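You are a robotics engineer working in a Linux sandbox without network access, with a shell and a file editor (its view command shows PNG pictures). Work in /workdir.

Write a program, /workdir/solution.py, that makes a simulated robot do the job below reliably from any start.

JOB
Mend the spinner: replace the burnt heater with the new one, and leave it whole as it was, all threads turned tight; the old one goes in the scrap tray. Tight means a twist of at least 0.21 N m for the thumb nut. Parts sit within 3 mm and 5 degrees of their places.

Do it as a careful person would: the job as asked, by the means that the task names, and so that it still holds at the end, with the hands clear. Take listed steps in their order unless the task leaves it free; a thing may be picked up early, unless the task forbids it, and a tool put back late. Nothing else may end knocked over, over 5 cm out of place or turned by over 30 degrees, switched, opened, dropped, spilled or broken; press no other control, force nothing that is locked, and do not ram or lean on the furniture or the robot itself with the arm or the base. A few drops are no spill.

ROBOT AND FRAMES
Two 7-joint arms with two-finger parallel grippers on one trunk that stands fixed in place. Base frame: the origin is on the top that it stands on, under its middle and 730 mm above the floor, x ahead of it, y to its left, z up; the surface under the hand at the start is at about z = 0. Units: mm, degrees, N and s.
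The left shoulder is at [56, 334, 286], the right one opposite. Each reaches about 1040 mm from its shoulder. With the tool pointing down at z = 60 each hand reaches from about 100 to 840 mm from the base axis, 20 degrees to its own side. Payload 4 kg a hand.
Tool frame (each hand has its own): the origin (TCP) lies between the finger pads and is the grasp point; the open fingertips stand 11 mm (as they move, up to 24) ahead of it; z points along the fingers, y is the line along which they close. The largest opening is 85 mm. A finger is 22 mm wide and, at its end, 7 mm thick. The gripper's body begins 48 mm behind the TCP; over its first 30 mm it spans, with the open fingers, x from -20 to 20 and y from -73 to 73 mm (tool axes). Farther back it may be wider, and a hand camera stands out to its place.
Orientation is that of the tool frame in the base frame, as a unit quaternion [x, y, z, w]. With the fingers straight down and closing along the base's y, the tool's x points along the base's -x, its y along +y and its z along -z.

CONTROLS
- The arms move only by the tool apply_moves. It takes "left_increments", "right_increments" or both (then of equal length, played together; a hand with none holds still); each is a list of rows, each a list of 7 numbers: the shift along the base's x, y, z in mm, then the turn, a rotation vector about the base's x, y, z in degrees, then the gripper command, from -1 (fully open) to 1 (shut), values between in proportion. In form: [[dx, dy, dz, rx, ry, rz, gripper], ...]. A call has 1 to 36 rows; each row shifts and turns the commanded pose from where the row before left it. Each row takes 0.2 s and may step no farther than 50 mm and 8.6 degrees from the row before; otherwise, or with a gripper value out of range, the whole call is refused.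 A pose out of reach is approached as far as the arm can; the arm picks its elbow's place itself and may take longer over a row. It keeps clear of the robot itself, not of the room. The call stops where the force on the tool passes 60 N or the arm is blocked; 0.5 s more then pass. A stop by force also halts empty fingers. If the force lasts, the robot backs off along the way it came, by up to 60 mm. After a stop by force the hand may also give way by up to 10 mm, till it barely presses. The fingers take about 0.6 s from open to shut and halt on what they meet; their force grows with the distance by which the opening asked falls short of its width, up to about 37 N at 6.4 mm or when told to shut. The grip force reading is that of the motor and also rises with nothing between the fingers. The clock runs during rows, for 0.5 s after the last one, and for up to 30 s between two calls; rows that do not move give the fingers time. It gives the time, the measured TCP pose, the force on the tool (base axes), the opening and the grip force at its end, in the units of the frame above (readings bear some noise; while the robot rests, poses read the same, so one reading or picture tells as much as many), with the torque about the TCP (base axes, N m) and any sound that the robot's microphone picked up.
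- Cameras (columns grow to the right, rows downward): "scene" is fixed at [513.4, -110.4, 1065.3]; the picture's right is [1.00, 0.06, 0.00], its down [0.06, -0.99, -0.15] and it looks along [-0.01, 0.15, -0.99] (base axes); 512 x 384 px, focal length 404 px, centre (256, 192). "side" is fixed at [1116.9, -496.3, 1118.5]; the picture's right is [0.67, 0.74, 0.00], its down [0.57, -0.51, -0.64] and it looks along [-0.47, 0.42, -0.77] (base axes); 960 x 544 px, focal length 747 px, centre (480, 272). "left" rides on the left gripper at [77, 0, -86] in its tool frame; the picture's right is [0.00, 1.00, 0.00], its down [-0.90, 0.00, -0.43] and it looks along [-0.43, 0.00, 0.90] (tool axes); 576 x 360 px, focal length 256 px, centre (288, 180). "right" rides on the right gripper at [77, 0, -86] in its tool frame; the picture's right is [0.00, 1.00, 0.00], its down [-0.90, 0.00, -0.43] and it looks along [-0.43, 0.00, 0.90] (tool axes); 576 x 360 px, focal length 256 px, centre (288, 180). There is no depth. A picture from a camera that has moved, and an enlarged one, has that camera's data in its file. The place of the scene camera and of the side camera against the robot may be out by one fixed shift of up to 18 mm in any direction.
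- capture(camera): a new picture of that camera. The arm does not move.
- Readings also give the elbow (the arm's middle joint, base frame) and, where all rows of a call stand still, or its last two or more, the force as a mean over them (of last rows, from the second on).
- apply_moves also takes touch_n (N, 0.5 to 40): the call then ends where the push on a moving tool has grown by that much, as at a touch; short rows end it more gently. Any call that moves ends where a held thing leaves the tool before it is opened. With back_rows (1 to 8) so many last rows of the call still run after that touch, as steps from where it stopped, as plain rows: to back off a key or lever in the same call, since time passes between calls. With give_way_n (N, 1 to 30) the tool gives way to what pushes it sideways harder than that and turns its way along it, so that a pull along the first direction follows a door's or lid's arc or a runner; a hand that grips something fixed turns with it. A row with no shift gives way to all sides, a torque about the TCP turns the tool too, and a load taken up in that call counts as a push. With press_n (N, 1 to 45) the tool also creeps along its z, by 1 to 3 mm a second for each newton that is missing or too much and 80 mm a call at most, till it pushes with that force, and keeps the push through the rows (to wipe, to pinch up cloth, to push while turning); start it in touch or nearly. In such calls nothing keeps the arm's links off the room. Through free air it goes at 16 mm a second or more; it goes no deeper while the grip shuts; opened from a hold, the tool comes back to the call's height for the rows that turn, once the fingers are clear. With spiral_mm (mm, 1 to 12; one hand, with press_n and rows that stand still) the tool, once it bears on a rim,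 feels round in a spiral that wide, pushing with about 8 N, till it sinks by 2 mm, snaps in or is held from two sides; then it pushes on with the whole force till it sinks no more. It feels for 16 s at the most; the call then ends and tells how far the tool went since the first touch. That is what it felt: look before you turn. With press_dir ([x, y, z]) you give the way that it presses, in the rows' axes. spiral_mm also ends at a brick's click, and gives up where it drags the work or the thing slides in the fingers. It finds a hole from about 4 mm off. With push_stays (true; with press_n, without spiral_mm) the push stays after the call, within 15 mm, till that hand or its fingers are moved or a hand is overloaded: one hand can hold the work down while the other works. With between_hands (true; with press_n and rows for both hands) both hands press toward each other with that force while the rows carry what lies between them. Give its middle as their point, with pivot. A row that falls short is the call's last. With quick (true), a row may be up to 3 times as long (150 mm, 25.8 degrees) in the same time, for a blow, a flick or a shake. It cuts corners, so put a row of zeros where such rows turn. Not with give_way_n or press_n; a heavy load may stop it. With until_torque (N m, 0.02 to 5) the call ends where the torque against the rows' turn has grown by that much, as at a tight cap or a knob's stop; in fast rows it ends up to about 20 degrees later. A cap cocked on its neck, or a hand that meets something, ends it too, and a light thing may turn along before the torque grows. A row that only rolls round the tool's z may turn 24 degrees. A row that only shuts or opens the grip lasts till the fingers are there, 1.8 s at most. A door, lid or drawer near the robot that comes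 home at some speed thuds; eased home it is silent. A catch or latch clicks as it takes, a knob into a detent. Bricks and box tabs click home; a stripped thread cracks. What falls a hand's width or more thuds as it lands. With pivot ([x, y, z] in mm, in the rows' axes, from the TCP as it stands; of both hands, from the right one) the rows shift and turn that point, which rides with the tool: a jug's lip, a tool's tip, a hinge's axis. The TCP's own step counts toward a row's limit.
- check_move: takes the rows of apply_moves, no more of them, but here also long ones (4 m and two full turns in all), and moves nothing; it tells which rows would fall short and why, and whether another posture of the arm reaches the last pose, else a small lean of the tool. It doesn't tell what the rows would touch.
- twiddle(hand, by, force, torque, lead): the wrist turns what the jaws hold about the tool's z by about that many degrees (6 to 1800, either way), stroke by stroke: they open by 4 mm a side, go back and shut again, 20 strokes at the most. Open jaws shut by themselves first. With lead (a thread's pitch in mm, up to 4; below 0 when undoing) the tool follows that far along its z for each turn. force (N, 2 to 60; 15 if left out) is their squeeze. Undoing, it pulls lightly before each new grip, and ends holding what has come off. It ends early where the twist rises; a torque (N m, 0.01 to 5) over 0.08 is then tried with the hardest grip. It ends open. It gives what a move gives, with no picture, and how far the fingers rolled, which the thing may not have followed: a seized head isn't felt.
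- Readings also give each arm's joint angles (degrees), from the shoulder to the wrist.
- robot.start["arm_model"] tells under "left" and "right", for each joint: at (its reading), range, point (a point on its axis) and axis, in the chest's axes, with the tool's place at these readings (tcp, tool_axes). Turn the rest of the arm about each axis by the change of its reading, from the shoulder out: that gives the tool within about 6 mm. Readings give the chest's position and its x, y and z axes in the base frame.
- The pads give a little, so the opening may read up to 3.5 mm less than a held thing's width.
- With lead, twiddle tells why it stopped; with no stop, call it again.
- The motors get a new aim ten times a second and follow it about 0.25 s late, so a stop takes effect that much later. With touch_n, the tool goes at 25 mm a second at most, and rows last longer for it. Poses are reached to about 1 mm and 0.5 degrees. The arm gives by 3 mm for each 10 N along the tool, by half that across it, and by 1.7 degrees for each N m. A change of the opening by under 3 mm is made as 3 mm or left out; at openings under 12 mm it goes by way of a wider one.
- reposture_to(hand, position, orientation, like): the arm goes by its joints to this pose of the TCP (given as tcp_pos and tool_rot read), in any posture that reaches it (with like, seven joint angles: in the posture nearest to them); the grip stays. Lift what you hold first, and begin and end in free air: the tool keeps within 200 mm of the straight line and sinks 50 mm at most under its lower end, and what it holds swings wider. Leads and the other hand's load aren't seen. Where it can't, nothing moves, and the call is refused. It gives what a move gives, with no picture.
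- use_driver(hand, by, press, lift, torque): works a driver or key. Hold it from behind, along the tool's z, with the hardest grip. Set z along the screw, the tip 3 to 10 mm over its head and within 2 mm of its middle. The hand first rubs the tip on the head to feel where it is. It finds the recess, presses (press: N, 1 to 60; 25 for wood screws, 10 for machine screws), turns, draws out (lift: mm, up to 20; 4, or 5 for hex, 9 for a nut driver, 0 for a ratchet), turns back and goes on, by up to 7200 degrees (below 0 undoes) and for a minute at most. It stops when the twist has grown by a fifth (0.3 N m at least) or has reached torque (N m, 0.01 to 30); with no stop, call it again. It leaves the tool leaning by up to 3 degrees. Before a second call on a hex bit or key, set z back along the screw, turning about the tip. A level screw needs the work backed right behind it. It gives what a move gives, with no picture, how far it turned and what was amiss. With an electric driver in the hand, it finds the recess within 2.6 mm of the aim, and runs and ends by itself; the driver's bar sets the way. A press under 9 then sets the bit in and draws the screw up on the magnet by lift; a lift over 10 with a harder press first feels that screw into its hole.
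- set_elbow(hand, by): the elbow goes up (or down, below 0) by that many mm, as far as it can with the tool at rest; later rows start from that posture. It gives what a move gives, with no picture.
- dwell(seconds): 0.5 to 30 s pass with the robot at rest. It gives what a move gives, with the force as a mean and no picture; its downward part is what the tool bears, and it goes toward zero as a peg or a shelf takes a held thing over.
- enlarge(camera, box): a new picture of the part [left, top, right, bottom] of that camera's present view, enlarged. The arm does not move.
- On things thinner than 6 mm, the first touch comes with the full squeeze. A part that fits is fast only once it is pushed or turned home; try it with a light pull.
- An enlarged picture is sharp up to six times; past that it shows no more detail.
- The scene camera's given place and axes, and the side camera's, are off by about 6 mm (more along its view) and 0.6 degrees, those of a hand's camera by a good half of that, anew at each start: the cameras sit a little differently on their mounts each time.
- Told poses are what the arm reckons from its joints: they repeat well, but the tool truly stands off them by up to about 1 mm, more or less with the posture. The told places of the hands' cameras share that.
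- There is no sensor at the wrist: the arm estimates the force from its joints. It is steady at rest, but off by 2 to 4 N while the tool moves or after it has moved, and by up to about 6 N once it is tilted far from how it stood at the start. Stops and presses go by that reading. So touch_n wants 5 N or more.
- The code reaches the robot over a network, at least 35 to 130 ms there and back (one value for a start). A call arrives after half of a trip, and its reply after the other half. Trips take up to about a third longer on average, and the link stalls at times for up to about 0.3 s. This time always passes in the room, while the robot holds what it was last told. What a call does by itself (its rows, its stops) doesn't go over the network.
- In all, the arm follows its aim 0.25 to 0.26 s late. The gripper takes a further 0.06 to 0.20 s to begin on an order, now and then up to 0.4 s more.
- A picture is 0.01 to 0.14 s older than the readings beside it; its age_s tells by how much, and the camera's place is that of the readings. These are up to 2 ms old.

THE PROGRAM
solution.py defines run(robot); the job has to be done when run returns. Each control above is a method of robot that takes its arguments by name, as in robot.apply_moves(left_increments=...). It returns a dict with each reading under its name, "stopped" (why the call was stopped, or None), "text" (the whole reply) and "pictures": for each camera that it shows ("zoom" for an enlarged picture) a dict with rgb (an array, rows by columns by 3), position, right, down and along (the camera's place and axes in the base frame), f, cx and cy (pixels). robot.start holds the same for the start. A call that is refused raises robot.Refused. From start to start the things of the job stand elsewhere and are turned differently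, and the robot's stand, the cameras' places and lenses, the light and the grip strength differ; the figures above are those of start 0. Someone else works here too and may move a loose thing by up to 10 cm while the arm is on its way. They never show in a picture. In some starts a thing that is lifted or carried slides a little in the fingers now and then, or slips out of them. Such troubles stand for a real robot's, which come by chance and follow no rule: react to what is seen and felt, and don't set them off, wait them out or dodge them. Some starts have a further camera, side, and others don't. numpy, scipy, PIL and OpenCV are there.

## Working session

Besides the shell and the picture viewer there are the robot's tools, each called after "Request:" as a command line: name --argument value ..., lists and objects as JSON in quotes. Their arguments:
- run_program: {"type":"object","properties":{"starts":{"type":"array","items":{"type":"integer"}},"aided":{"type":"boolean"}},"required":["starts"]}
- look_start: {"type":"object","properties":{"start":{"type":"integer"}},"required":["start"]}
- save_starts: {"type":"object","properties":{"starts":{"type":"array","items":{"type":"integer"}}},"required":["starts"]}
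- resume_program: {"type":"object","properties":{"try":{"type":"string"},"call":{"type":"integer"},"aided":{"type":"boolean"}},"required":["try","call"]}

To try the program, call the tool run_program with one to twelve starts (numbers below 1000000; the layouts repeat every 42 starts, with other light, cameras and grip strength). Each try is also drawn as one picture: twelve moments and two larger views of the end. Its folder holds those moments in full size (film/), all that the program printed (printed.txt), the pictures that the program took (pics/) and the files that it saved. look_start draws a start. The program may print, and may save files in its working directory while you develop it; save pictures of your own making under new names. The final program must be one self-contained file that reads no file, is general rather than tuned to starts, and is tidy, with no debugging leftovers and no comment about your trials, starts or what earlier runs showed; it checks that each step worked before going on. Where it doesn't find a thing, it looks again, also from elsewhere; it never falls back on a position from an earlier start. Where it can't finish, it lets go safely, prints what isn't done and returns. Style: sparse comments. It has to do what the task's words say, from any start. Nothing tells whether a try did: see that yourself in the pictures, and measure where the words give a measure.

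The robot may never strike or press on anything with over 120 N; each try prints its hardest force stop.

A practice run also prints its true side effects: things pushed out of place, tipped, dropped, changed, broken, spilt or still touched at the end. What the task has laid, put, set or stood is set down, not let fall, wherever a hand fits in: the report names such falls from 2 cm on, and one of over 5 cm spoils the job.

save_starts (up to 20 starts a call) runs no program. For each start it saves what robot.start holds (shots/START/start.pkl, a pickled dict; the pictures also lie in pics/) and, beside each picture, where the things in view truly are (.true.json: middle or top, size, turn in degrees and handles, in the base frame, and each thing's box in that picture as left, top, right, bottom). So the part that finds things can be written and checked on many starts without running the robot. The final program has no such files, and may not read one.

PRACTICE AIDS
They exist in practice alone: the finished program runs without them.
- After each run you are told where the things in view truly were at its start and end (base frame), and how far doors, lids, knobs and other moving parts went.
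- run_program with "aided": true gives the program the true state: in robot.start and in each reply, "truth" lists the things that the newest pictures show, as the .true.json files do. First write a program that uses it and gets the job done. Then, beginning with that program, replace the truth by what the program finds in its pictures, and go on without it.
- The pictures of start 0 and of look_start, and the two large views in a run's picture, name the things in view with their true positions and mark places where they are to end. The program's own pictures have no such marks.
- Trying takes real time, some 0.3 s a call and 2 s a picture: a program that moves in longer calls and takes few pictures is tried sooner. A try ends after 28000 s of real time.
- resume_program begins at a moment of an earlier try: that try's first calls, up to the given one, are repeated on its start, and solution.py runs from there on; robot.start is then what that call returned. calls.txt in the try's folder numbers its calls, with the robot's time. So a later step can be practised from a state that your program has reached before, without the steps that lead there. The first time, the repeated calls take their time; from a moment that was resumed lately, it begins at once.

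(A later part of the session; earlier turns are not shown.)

View /workdir/runs/040_start141/film.png

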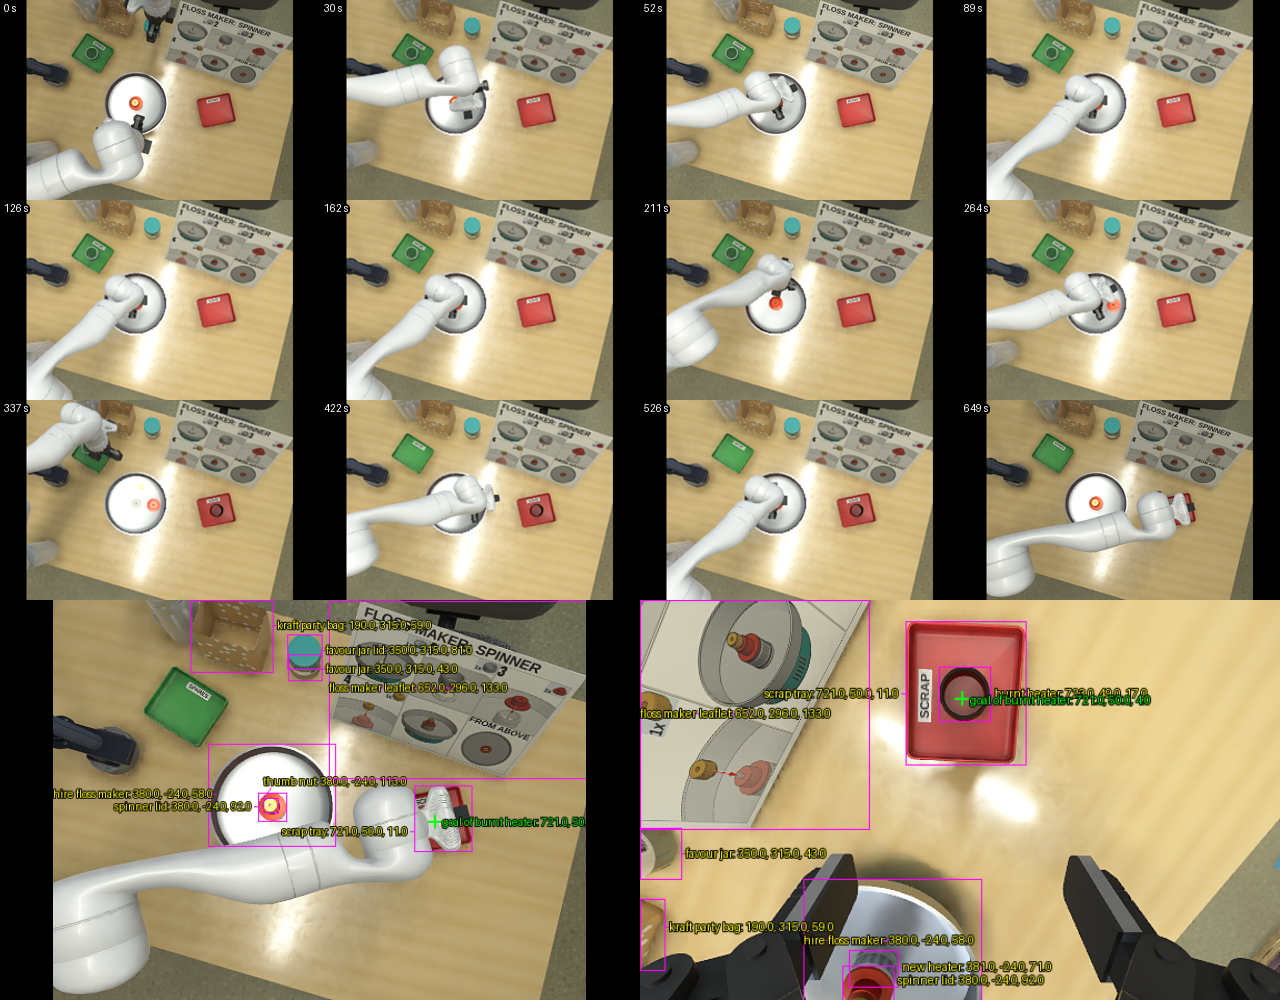

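```bash
cd /workdir && ls runs/040_start141 && tail -32 runs/040_start141/calls.txt | cut -c1-220; cat runs/040_start141/printed.txt; grep -B12 '< is_tight True' runs/039_start224/log.txt | cut -c1-150
```

```text
calls.txt
film
film.png
pics
printed.txt
solution.py
285 590.0 s apply_moves
286 591.0 s apply_moves
287 598.8 s apply_moves
288 600.0 s apply_moves
289 607.8 s apply_moves
290 608.8 s apply_moves
291 616.7 s apply_moves
292 617.9 s apply_moves
293 621.3 s apply_moves
294 622.6 s apply_moves
295 626.0 s apply_moves
296 627.0 s apply_moves
297 628.0 s apply_moves
298 629.0 s apply_moves
299 630.0 s apply_moves
300 631.1 s apply_moves
301 632.1 s apply_moves
302 632.9 s apply_moves
303 634.1 s apply_moves
304 637.9 s apply_moves
305 639.0 s dwell
306 639.1 s enlarge
307 640.7 s apply_moves
308 641.9 s dwell
309 642.2 s enlarge
310 645.1 s apply_moves
311 646.2 s dwell
312 646.3 s capture
313 647.4 s dwell
314 647.5 s enlarge
315 648.4 s apply_moves
316 649.2 s apply_moves
The spinner is mended.
   #463 t983 appl 1[0. 0. 0. 0. 0. 0.] g1.00  -> [505.3, -19.3, 131.1] F [-0.5, -0.8, 1.0] Mz -0.12 w 28.0 42.5 J [  9  52 -52  79  41  69 120] ["righ
   #464 t986 appl 36[   0.     0.    -0.2    0.     0.  -300. ] g1.00 {'until_torque': 0.35} -> [505.6, -18.8, 131.0] F [0.8, -0.5, -1.2] Mz -0.39 w 2
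   #465 t988 appl 1[0. 0. 0. 0. 0. 0.] g0.02  -> [505.7, -18.9, 131.0] F [0.8, -0.9, -1.3] Mz -0.13 w 42.0 0.0 J [ 20  44 -28  80  21  61  31] ["right
   #466 t991 appl 13[  0.1  -0.4   0.   -0.2  -0.2 103.5] g0.02  -> [505.9, -20.0, 131.0] F [0.3, -1.7, -0.1] Mz 0.02 w 42.0 0.1 J [  9  52 -51  79  4
   #467 t992 appl 1[0. 0. 0. 0. 0. 0.] g1.00  -> [505.6, -19.3, 130.9] F [-0.3, -1.9, 0.1] Mz 0.03 w 27.3 41.9 J [  9  52 -51  79  41  68 121] ["right
   > is_tight
    #468 t993 appl 2[ 0.  0.  0.  0.  0. -4.] g1.00  -> [505.8, -19.2, 130.8] F [0.5, -1.7, -0.7] Mz 0.35 w 27.3 41.9 J [  9  51 -50  79  40  68 118] 
    #469 t994 appl 2[ 0.  0.  0.  0.  0. -4.] g1.00  -> [505.7, -19.2, 130.8] F [1.0, -1.9, 0.0] Mz 0.26 w 27.3 42.4 J [ 10  51 -50  79  40  68 115] [
    #470 t995 appl 2[ 0.  0.  0.  0.  0. -4.] g1.00  -> [505.6, -19.2, 130.8] F [1.1, -1.6, -0.6] Mz 0.46 w 27.3 41.4 J [ 10  50 -49  79  39  68 112] 
    #471 t996 appl 2[ 0.  0.  0.  0.  0. -4.] g1.00  -> [505.3, -19.2, 130.8] F [1.5, -1.1, -0.6] Mz 0.37 w 27.6 41.5 J [ 10  50 -48  79  38  67 108] 
    #472 t997 appl 2[ 0.  0.  0.  0.  0. -4.] g1.00  -> [505.8, -19.3, 130.8] F [0.6, -2.0, -0.2] Mz 0.28 w 27.6 41.8 J [ 11  50 -47  80  37  66 104] 
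    #473 t998 appl 2[ 0.  0.  0.  0.  0. -4.] g1.00  -> [506.0, -19.3, 130.7] F [1.3, -0.7, 0.8] Mz 0.17 w 28.0 42.1 J [ 11  49 -46  80  36  66 100] [
   < is_tight True
```

Request:
run_program --starts '[148,149,150,151,152,153,154,155,156,157,158,159]'

```text
start 148: the program ran to its end; ended at 589 s after 295 calls; force stops 0; side effects: none; picture: runs/041_start148/film.png
truly, at the start (base frame, mm): hire floss maker middle [253.0, -128.0, 58.0], turned -101.0 degrees; new heater middle [311.0, 242.0, 17.0], turned -86.0 degrees; spinner lid middle [253.0, -128.0, 92.0], turned -101.0 degrees; thumb nut middle [253.0, -128.0, 114.0], turned -101.0 degrees; burnt heater middle [253.0, -128.0, 71.0], turned -101.0 degrees; scrap tray top [270.0, -409.0, 4.0], turned -106.0 degrees; favour jar lid middle [565.0, -50.0, 81.0], turned 90.0 degrees; kraft party bag middle [565.0, 110.0, 59.0]; favour jar middle [565.0, -50.0, 43.0], turned 90.0 degrees; floss maker leaflet middle [543.0, -396.0, 133.0], turned -86.0 degrees; scrap tray middle [270.0, -409.0, 11.0], turned -106.0 degrees; spares tray middle [315.0, 242.0, 11.0], turned -86.0 degrees
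truly, at the end (base frame, mm): hire floss maker middle [253.0, -128.0, 58.0], turned -101.0 degrees; new heater middle [253.0, -129.0, 71.0], turned -106.0 degrees; spinner lid middle [253.0, -128.0, 92.0], turned -113.0 degrees; thumb nut middle [253.0, -128.0, 113.0], turned -49.0 degrees; burnt heater middle [269.0, -408.0, 17.0], turned -168.0 degrees; scrap tray top [270.0, -409.0, 4.0], turned -106.0 degrees; scrap tray middle [270.0, -409.0, 11.0], turned -106.0 degrees; floss maker leaflet middle [543.0, -396.0, 133.0], turned -86.0 degrees; favour box middle [412.0, 630.0, 33.0], turned 3.0 degrees
The spinner is mended.

start 149: the program ran to its end; ended at 562 s after 287 calls; force stops 0; side effects: none; picture: runs/041_start149/film.png
truly, at the start (base frame, mm): hire floss maker middle [481.0, 11.0, 58.0], turned -24.0 degrees; new heater middle [157.0, 78.0, 17.0], turned -21.0 degrees; spinner lid middle [481.0, 11.0, 92.0], turned -24.0 degrees; thumb nut middle [481.0, 11.0, 114.0], turned -24.0 degrees; burnt heater middle [481.0, 11.0, 71.0], turned -24.0 degrees; scrap tray top [794.0, 43.0, 4.0], turned -14.0 degrees; favour jar lid middle [400.0, 315.0, 81.0], turned -180.0 degrees; favour jar middle [400.0, 315.0, 43.0], turned -180.0 degrees; kraft party bag middle [240.0, 315.0, 59.0]; floss maker leaflet middle [796.0, 305.0, 133.0], turned -1.0 degrees
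truly, at the end (base frame, mm): hire floss maker middle [481.0, 11.0, 58.0], turned -24.0 degrees; new heater middle [481.0, 11.0, 71.0], turned -59.0 degrees; spinner lid middle [481.0, 11.0, 92.0], turned -43.0 degrees; thumb nut middle [481.0, 11.0, 113.0], turned -2.0 degrees; burnt heater middle [795.0, 44.0, 17.0], turned -37.0 degrees; scrap tray top [794.0, 43.0, 4.0], turned -14.0 degrees; scrap tray middle [794.0, 43.0, 11.0], turned -14.0 degrees; floss maker leaflet middle [796.0, 305.0, 133.0], turned -1.0 degrees; favour jar lid middle [400.0, 315.0, 81.0], turned -180.0 degrees; kraft party bag middle [240.0, 315.0, 59.0]; favour jar middle [400.0, 315.0, 43.0], turned -180.0 degrees
The spinner is mended.

start 150: the program ran to its end; ended at 583 s after 294 calls; force stops 0; side effects: none; picture: runs/041_start150/film.png
truly, at the start (base frame, mm): hire floss maker middle [434.0, -21.0, 58.0], turned 24.0 degrees; new heater middle [164.0, 49.0, 17.0], turned 8.0 degrees; spinner lid middle [434.0, -21.0, 92.0], turned 24.0 degrees; thumb nut middle [434.0, -21.0, 114.0], turned 24.0 degrees; burnt heater middle [434.0, -21.0, 71.0], turned 24.0 degrees; scrap tray top [734.0, 59.0, 4.0], turned -20.0 degrees; favour jar lid middle [400.0, 315.0, 81.0], turned -180.0 degrees; favour jar middle [400.0, 315.0, 43.0], turned -180.0 degrees; kraft party bag middle [240.0, 315.0, 59.0]; floss maker leaflet middle [667.0, 290.0, 133.0], turned -4.0 degrees; spares tray middle [164.0, 53.0, 11.0], turned 8.0 degrees
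truly, at the end (base frame, mm): hire floss maker middle [433.0, -20.0, 58.0], turned 24.0 degrees; new heater middle [433.0, -20.0, 71.0], turned -32.0 degrees; spinner lid middle [433.0, -21.0, 92.0], turned 45.0 degrees; thumb nut middle [433.0, -20.0, 113.0], turned 75.0 degrees; burnt heater middle [728.0, 58.0, 17.0], turned 15.0 degrees; scrap tray top [735.0, 60.0, 4.0], turned -20.0 degrees; scrap tray middle [735.0, 60.0, 11.0], turned -20.0 degrees; floss maker leaflet middle [667.0, 290.0, 133.0], turned -4.0 degrees; favour jar lid middle [400.0, 315.0, 81.0], turned -180.0 degrees; kraft party bag middle [240.0, 315.0, 59.0]; favour jar middle [400.0, 315.0, 43.0], turned -180.0 degrees
The spinner is mended.

start 151: the program ran to its end; ended at 573 s after 287 calls; force stops 0; side effects: none; picture: runs/041_start151/film.png
truly, at the start (base frame, mm): hire floss maker middle [470.0, -19.0, 58.0], turned -21.0 degrees; new heater middle [170.0, 34.0, 17.0], turned 12.0 degrees; spinner lid middle [470.0, -19.0, 92.0], turned -21.0 degrees; thumb nut middle [470.0, -19.0, 114.0], turned -21.0 degrees; burnt heater middle [470.0, -19.0, 71.0], turned -21.0 degrees; scrap tray top [799.0, 74.0, 4.0], turned 8.0 degrees; favour jar lid middle [400.0, 315.0, 81.0], turned -180.0 degrees; favour jar middle [400.0, 315.0, 43.0], turned -180.0 degrees; kraft party bag middle [240.0, 315.0, 59.0]; floss maker leaflet middle [724.0, 284.0, 133.0], turned 3.0 degrees; spares tray middle [169.0, 38.0, 11.0], turned 12.0 degrees
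truly, at the end (base frame, mm): hire floss maker middle [471.0, -19.0, 58.0], turned -21.0 degrees; new heater middle [471.0, -19.0, 71.0], turned -24.0 degrees; spinner lid middle [471.0, -19.0, 92.0], turned -35.0 degrees; thumb nut middle [471.0, -19.0, 113.0], turned 29.0 degrees; burnt heater middle [799.0, 74.0, 17.0], turned -29.0 degrees; scrap tray top [799.0, 75.0, 4.0], turned 8.0 degrees; scrap tray middle [799.0, 75.0, 11.0], turned 8.0 degrees; floss maker leaflet middle [724.0, 284.0, 133.0], turned 3.0 degrees; favour jar lid middle [400.0, 315.0, 81.0], turned -180.0 degrees; kraft party bag middle [240.0, 315.0, 59.0]; favour jar middle [400.0, 315.0, 43.0], turned -180.0 degrees
The spinner is mended.

start 152: the program ran to its end; ended at 610 s after 326 calls; force stops 0; side effects: none; picture: runs/041_start152/film.png
truly, at the start (base frame, mm): hire floss maker middle [473.0, -15.0, 58.0], turned -21.0 degrees; new heater middle [201.0, 135.0, 17.0], turned 18.0 degrees; spinner lid middle [473.0, -15.0, 92.0], turned -21.0 degrees; thumb nut middle [473.0, -15.0, 114.0], turned -21.0 degrees; burnt heater middle [473.0, -15.0, 71.0], turned -21.0 degrees; scrap tray top [742.0, 29.0, 4.0], turned -12.0 degrees; favour jar lid middle [400.0, 315.0, 81.0], turned -180.0 degrees; kraft party bag middle [240.0, 315.0, 59.0]; favour jar middle [400.0, 315.0, 43.0], turned -180.0 degrees; spares tray middle [200.0, 139.0, 11.0], turned 18.0 degrees
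truly, at the end (base frame, mm): hire floss maker middle [473.0, -15.0, 58.0], turned -21.0 degrees; new heater middle [473.0, -14.0, 71.0], turned -11.0 degrees; spinner lid middle [473.0, -15.0, 92.0], turned -35.0 degrees; thumb nut middle [473.0, -15.0, 113.0], turned 27.0 degrees; burnt heater middle [743.0, 29.0, 17.0], turned -31.0 degrees; scrap tray top [742.0, 29.0, 4.0], turned -12.0 degrees; scrap tray middle [742.0, 29.0, 11.0], turned -12.0 degrees; floss maker leaflet middle [705.0, 298.0, 133.0], turned -2.0 degrees; favour jar lid middle [400.0, 315.0, 81.0], turned -180.0 degrees; kraft party bag middle [240.0, 315.0, 59.0]; favour jar middle [400.0, 315.0, 43.0], turned -180.0 degrees
The spinner is mended.

start 153: the program ran to its end; ended at 604 s after 285 calls; force stops 0; side effects: none; picture: runs/041_start153/film.png
truly, at the start (base frame, mm): hire floss maker middle [270.0, -187.0, 58.0], turned -47.0 degrees; new heater middle [162.0, 118.0, 17.0], turned -78.0 degrees; spinner lid middle [270.0, -187.0, 92.0], turned -47.0 degrees; thumb nut middle [270.0, -187.0, 114.0], turned -47.0 degrees; burnt heater middle [270.0, -187.0, 71.0], turned -47.0 degrees; scrap tray top [523.0, -409.0, 4.0], turned -18.0 degrees; favour jar lid middle [470.0, 46.0, 81.0], turned 135.0 degrees; scrap tray middle [523.0, -409.0, 11.0], turned -18.0 degrees; favour jar middle [470.0, 46.0, 43.0], turned 135.0 degrees; kraft party bag middle [357.0, 159.0, 59.0]; floss maker leaflet middle [742.0, -242.0, 133.0], turned -47.0 degrees
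truly, at the end (base frame, mm): hire floss maker middle [270.0, -187.0, 58.0], turned -47.0 degrees; new heater middle [270.0, -187.0, 71.0], turned -121.0 degrees; spinner lid middle [270.0, -187.0, 92.0], turned -56.0 degrees; thumb nut middle [270.0, -187.0, 113.0], turned 4.0 degrees; burnt heater middle [523.0, -410.0, 17.0], turned -91.0 degrees; scrap tray top [523.0, -409.0, 4.0], turned -18.0 degrees; scrap tray middle [523.0, -409.0, 11.0], turned -18.0 degrees; floss maker leaflet middle [742.0, -242.0, 133.0], turned -47.0 degrees
The spinner is mended.

start 154: the program ran to its end; ended at 565 s after 288 calls; force stops 0; side effects: none; picture: runs/041_start154/film.png
truly, at the start (base frame, mm): hire floss maker middle [485.0, -26.0, 58.0], turned 33.0 degrees; new heater middle [132.0, 146.0, 17.0], turned -20.0 degrees; spinner lid middle [485.0, -26.0, 92.0], turned 33.0 degrees; thumb nut middle [485.0, -26.0, 114.0], turned 33.0 degrees; burnt heater middle [485.0, -26.0, 71.0], turned 33.0 degrees; scrap tray top [798.0, 51.0, 4.0], turned -30.0 degrees; favour jar lid middle [400.0, 315.0, 81.0], turned -180.0 degrees; favour jar middle [400.0, 315.0, 43.0], turned -180.0 degrees; kraft party bag middle [240.0, 315.0, 59.0]; floss maker leaflet middle [664.0, 297.0, 133.0], turned 1.0 degrees; spares tray middle [134.0, 150.0, 11.0], turned -20.0 degrees
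truly, at the end (base frame, mm): hire floss maker middle [485.0, -25.0, 58.0], turned 33.0 degrees; new heater middle [485.0, -25.0, 71.0], turned -66.0 degrees; spinner lid middle [486.0, -25.0, 92.0], turned 19.0 degrees; thumb nut middle [485.0, -25.0, 113.0], turned 54.0 degrees; burnt heater middle [797.0, 51.0, 17.0], turned 24.0 degrees; scrap tray top [798.0, 51.0, 4.0], turned -30.0 degrees; scrap tray middle [798.0, 51.0, 11.0], turned -30.0 degrees; floss maker leaflet middle [664.0, 297.0, 133.0], turned 1.0 degrees; favour jar lid middle [400.0, 315.0, 81.0], turned -180.0 degrees; kraft party bag middle [240.0, 315.0, 59.0]; favour jar middle [400.0, 315.0, 43.0], turned -180.0 degrees
The spinner is mended.

start 155: the program ran to its end; ended at 546 s after 284 calls; force stops 0; side effects: none; picture: runs/041_start155/film.png
truly, at the start (base frame, mm): hire floss maker middle [394.0, -244.0, 58.0], turned -46.0 degrees; new heater middle [178.0, -22.0, 17.0], turned -36.0 degrees; spinner lid middle [394.0, -244.0, 92.0], turned -46.0 degrees; thumb nut middle [394.0, -244.0, 114.0], turned -46.0 degrees; burnt heater middle [394.0, -244.0, 71.0], turned -46.0 degrees; scrap tray top [604.0, -380.0, 4.0], turned -53.0 degrees; favour jar lid middle [506.0, 11.0, 81.0], turned 135.0 degrees; favour jar middle [506.0, 11.0, 43.0], turned 135.0 degrees; kraft party bag middle [392.0, 124.0, 59.0]; scrap tray middle [604.0, -380.0, 11.0], turned -53.0 degrees; spares tray middle [181.0, -18.0, 11.0], turned -36.0 degrees; floss maker leaflet middle [688.0, -183.0, 133.0], turned -44.0 degrees
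truly, at the end (base frame, mm): hire floss maker middle [394.0, -244.0, 58.0], turned -46.0 degrees; new heater middle [394.0, -244.0, 71.0], turned -91.0 degrees; spinner lid middle [394.0, -244.0, 92.0], turned -58.0 degrees; thumb nut middle [394.0, -244.0, 113.0], turned -19.0 degrees; burnt heater middle [604.0, -379.0, 17.0], turned -72.0 degrees; scrap tray top [604.0, -380.0, 4.0], turned -53.0 degrees; scrap tray middle [604.0, -380.0, 11.0], turned -53.0 degrees; floss maker leaflet middle [688.0, -183.0, 133.0], turned -44.0 degrees; favour jar lid middle [506.0, 11.0, 81.0], turned 135.0 degrees
truly, parts that move: second chair seat turns from 0 (shut) to 360 (open) degrees: 0 at the start, 0 to 0 on the way, 0 at the end
The spinner is mended.

start 156: the program ran to its end; ended at 621 s after 341 calls; force stops 0; side effects: none; picture: runs/041_start156/film.png
truly, at the start (base frame, mm): hire floss maker middle [491.0, -32.0, 58.0], turned -32.0 degrees; new heater middle [199.0, 25.0, 17.0], turned 33.0 degrees; spinner lid middle [491.0, -32.0, 92.0], turned -32.0 degrees; thumb nut middle [491.0, -32.0, 114.0], turned -32.0 degrees; burnt heater middle [491.0, -32.0, 71.0], turned -32.0 degrees; scrap tray top [764.0, 86.0, 4.0], turned -2.0 degrees; favour jar lid middle [400.0, 315.0, 81.0], turned -180.0 degrees; kraft party bag middle [240.0, 315.0, 59.0]; favour jar middle [400.0, 315.0, 43.0], turned -180.0 degrees; spares tray middle [197.0, 28.0, 11.0], turned 33.0 degrees
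truly, at the end (base frame, mm): hire floss maker middle [491.0, -32.0, 58.0], turned -32.0 degrees; new heater middle [491.0, -32.0, 71.0], turned -1.0 degrees; spinner lid middle [491.0, -32.0, 92.0], turned -38.0 degrees; thumb nut middle [491.0, -32.0, 113.0], turned 7.0 degrees; burnt heater middle [765.0, 87.0, 17.0], turned -36.0 degrees; scrap tray top [764.0, 86.0, 4.0], turned -2.0 degrees; scrap tray middle [764.0, 86.0, 11.0], turned -2.0 degrees; floss maker leaflet middle [708.0, 279.0, 133.0], turned 0.0 degrees; favour jar lid middle [400.0, 315.0, 81.0], turned -180.0 degrees; kraft party bag middle [240.0, 315.0, 59.0]; favour jar middle [400.0, 315.0, 43.0], turned -180.0 degrees
the lid slipped out of the fingers
the thumb nut slipped out of the fingers
The spinner is mended.

start 157: the program ran to its end; ended at 552 s after 284 calls; force stops 0; side effects: none; picture: runs/041_start157/film.png
truly, at the start (base frame, mm): hire floss maker middle [442.0, -13.0, 58.0], turned -33.0 degrees; new heater middle [164.0, 169.0, 17.0], turned 2.0 degrees; spinner lid middle [442.0, -13.0, 92.0], turned -33.0 degrees; thumb nut middle [442.0, -13.0, 114.0], turned -33.0 degrees; burnt heater middle [442.0, -13.0, 71.0], turned -33.0 degrees; scrap tray top [829.0, 40.0, 4.0], turned -5.0 degrees; favour jar lid middle [400.0, 315.0, 81.0], turned -180.0 degrees; favour jar middle [400.0, 315.0, 43.0], turned -180.0 degrees; kraft party bag middle [240.0, 315.0, 59.0]; spares tray middle [164.0, 173.0, 11.0], turned 2.0 degrees; floss maker leaflet middle [751.0, 290.0, 133.0], turned 0.0 degrees
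truly, at the end (base frame, mm): hire floss maker middle [442.0, -13.0, 58.0], turned -33.0 degrees; spinner lid middle [442.0, -13.0, 92.0], turned -46.0 degrees; thumb nut middle [442.0, -13.0, 113.0], turned 15.0 degrees; burnt heater middle [830.0, 40.0, 17.0], turned -47.0 degrees; scrap tray top [831.0, 41.0, 4.0], turned -5.0 degrees; scrap tray middle [831.0, 41.0, 11.0], turned -5.0 degrees; floss maker leaflet middle [751.0, 290.0, 133.0], turned 0.0 degrees; favour jar lid middle [400.0, 315.0, 81.0], turned -180.0 degrees; kraft party bag middle [240.0, 315.0, 59.0]; favour jar middle [400.0, 315.0, 43.0], turned -180.0 degrees
The spinner is mended.

start 158: the program ran to its end; ended at 614 s after 283 calls; force stops 0; side effects: none; picture: runs/041_start158/film.png
truly, at the start (base frame, mm): hire floss maker middle [315.0, -187.0, 58.0], turned -15.0 degrees; new heater middle [132.0, 114.0, 17.0], turned -22.0 degrees; spinner lid middle [315.0, -187.0, 92.0], turned -15.0 degrees; thumb nut middle [315.0, -187.0, 114.0], turned -15.0 degrees; burnt heater middle [315.0, -187.0, 71.0], turned -15.0 degrees; scrap tray top [574.0, -327.0, 4.0], turned -33.0 degrees; favour jar lid middle [506.0, 81.0, 81.0], turned 135.0 degrees; scrap tray middle [574.0, -327.0, 11.0], turned -33.0 degrees; favour jar middle [506.0, 81.0, 43.0], turned 135.0 degrees; kraft party bag middle [392.0, 194.0, 59.0]; floss maker leaflet middle [714.0, -165.0, 133.0], turned -48.0 degrees
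truly, at the end (base frame, mm): hire floss maker middle [315.0, -187.0, 58.0], turned -15.0 degrees; new heater middle [314.0, -187.0, 71.0], turned -74.0 degrees; spinner lid middle [315.0, -187.0, 92.0], turned -26.0 degrees; thumb nut middle [315.0, -187.0, 113.0], turned 31.0 degrees; burnt heater middle [574.0, -327.0, 17.0], turned -44.0 degrees; scrap tray top [574.0, -327.0, 4.0], turned -33.0 degrees; scrap tray middle [574.0, -327.0, 11.0], turned -33.0 degrees; floss maker leaflet middle [714.0, -165.0, 133.0], turned -48.0 degrees
The spinner is mended.

start 159: the program ran to its end; ended at 566 s after 282 calls; force stops 0; side effects: none; picture: runs/041_start159/film.png
truly, at the start (base frame, mm): hire floss maker middle [305.0, -223.0, 58.0], turned -67.0 degrees; new heater middle [128.0, 102.0, 17.0], turned -72.0 degrees; spinner lid middle [305.0, -223.0, 92.0], turned -67.0 degrees; thumb nut middle [305.0, -223.0, 114.0], turned -67.0 degrees; burnt heater middle [305.0, -223.0, 71.0], turned -67.0 degrees; scrap tray top [603.0, -427.0, 4.0], turned -81.0 degrees; favour jar lid middle [506.0, 81.0, 81.0], turned 135.0 degrees; favour jar middle [506.0, 81.0, 43.0], turned 135.0 degrees; kraft party bag middle [392.0, 194.0, 59.0]; floss maker leaflet middle [711.0, -151.0, 133.0], turned -43.0 degrees; scrap tray middle [603.0, -427.0, 11.0], turned -81.0 degrees
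truly, at the end (base frame, mm): hire floss maker middle [305.0, -223.0, 58.0], turned -67.0 degrees; new heater middle [305.0, -223.0, 71.0], turned -129.0 degrees; spinner lid middle [305.0, -222.0, 92.0], turned -78.0 degrees; thumb nut middle [305.0, -223.0, 113.0], turned -30.0 degrees; burnt heater middle [604.0, -426.0, 17.0], turned -101.0 degrees; scrap tray top [604.0, -427.0, 4.0], turned -81.0 degrees; scrap tray middle [604.0, -427.0, 11.0], turned -81.0 degrees; floss maker leaflet middle [711.0, -151.0, 133.0], turned -43.0 degrees
The spinner is mended.
```

```bash
cd /workdir && for s in 157 156 152; do ls runs/041_start$s/pics/*.png | tail -5; done; python3 - <<'E'
import glob,cv2,numpy as np
rows=[]
for s in (157,156,152):
    f=sorted(glob.glob(f'/workdir/runs/041_start{s}/pics/*.png'))[-4:]
    ims=[cv2.resize(cv2.imread(x),(432,270)) for x in f]
    cv2.putText(ims[0],str(s),(5,22),0,0.8,(255,0,255),2)
    rows.append(np.hstack(ims))
cv2.imwrite('/workdir/dev/end_check.png',np.vstack(rows))
E
```

```text
runs/041_start157/pics/260_zoom.png
runs/041_start157/pics/314_zoom.png
runs/041_start157/pics/317_zoom.png
runs/041_start157/pics/320_right.png
runs/041_start157/pics/322_zoom.png
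runs/041_start156/pics/301_zoom.png
runs/041_start156/pics/375_zoom.png
runs/041_start156/pics/378_zoom.png
runs/041_start156/pics/381_right.png
runs/041_start156/pics/383_zoom.png
runs/041_start152/pics/301_zoom.png
runs/041_start152/pics/359_zoom.png
runs/041_start152/pics/362_zoom.png
runs/041_start152/pics/365_right.png
runs/041_start152/pics/367_zoom.png
```

View /workdir/dev/end_check.png

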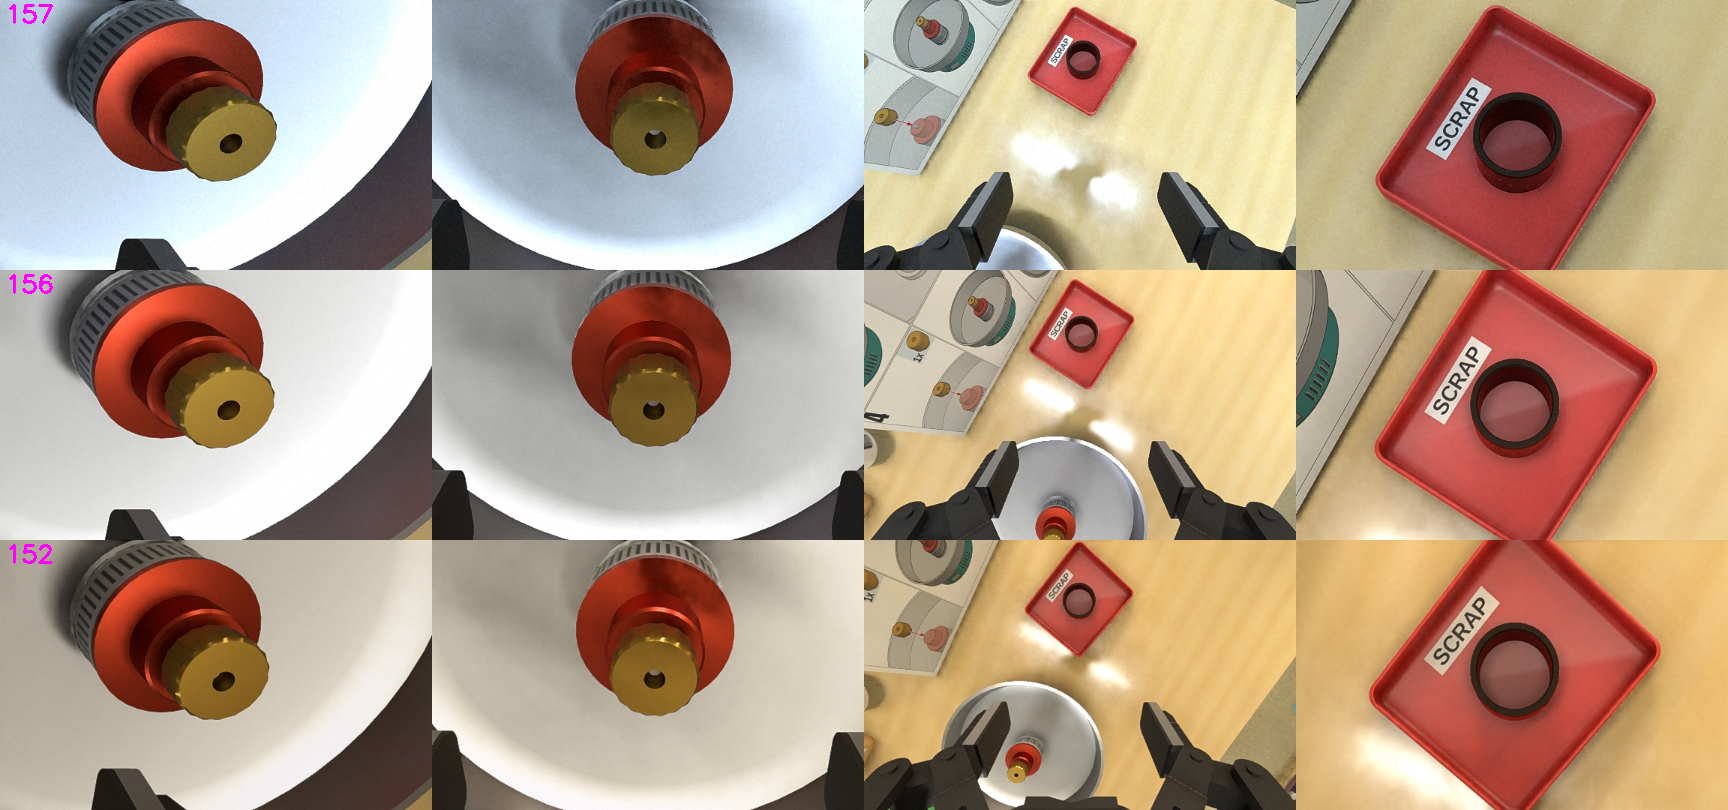

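View /workdir/runs/041_start157/film.png

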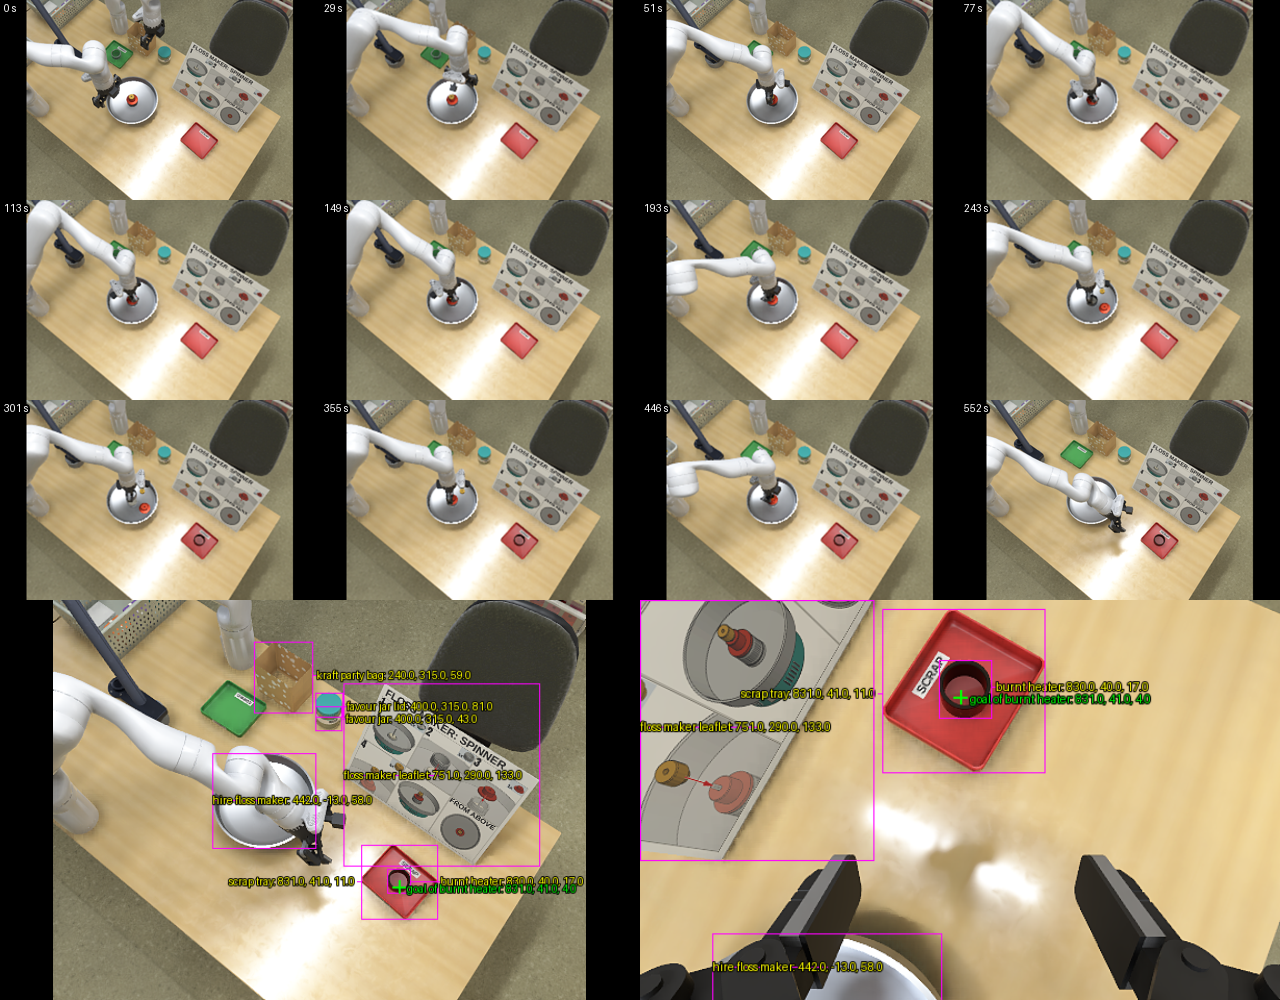

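```bash
cd /workdir && md5sum solution.py final_v3.py runs/041_start159/solution.py runs/040_start136/solution.py; python3 - <<'E'
import glob,cv2,numpy as np,os
f=sorted(glob.glob('/workdir/runs/041_start152/pics/*.png'))
print(len(f), len(glob.glob('/workdir/runs/041_start151/pics/*.png')))
f=[x for x in f if int(os.path.basename(x)[:3])>95]
ims=[]
for x in f:
    im=cv2.resize(cv2.imread(x),(256,160)); cv2.putText(im,os.path.basename(x)[:3],(3,16),0,0.55,(255,0,255),2); ims.append(im)
while len(ims)%7: ims.append(ims[0]*0)
cv2.imwrite('/workdir/dev/check152.png',np.vstack([np.hstack(ims[i:i+7]) for i in range(0,len(ims),7)]))
E
```

```text
11126b00d47d9e84fe9493c148ad06ba  solution.py
11126b00d47d9e84fe9493c148ad06ba  final_v3.py
11126b00d47d9e84fe9493c148ad06ba  runs/041_start159/solution.py
11126b00d47d9e84fe9493c148ad06ba  runs/040_start136/solution.py
56 48
```

View /workdir/dev/check152.png

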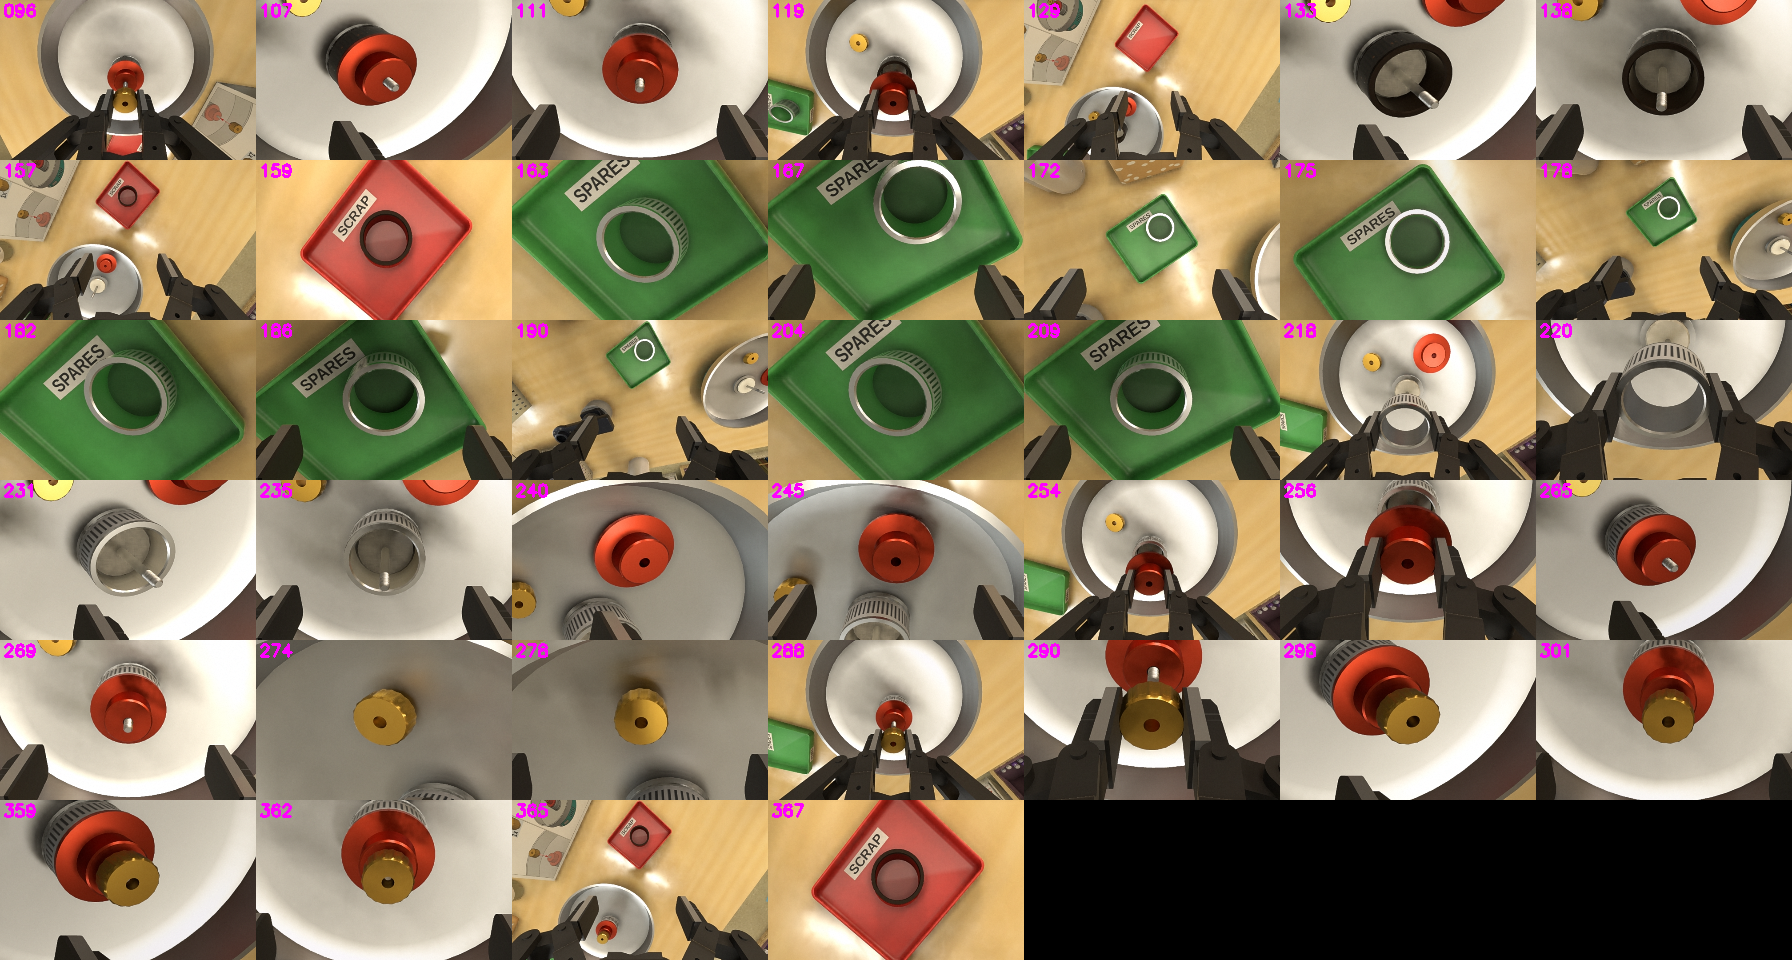

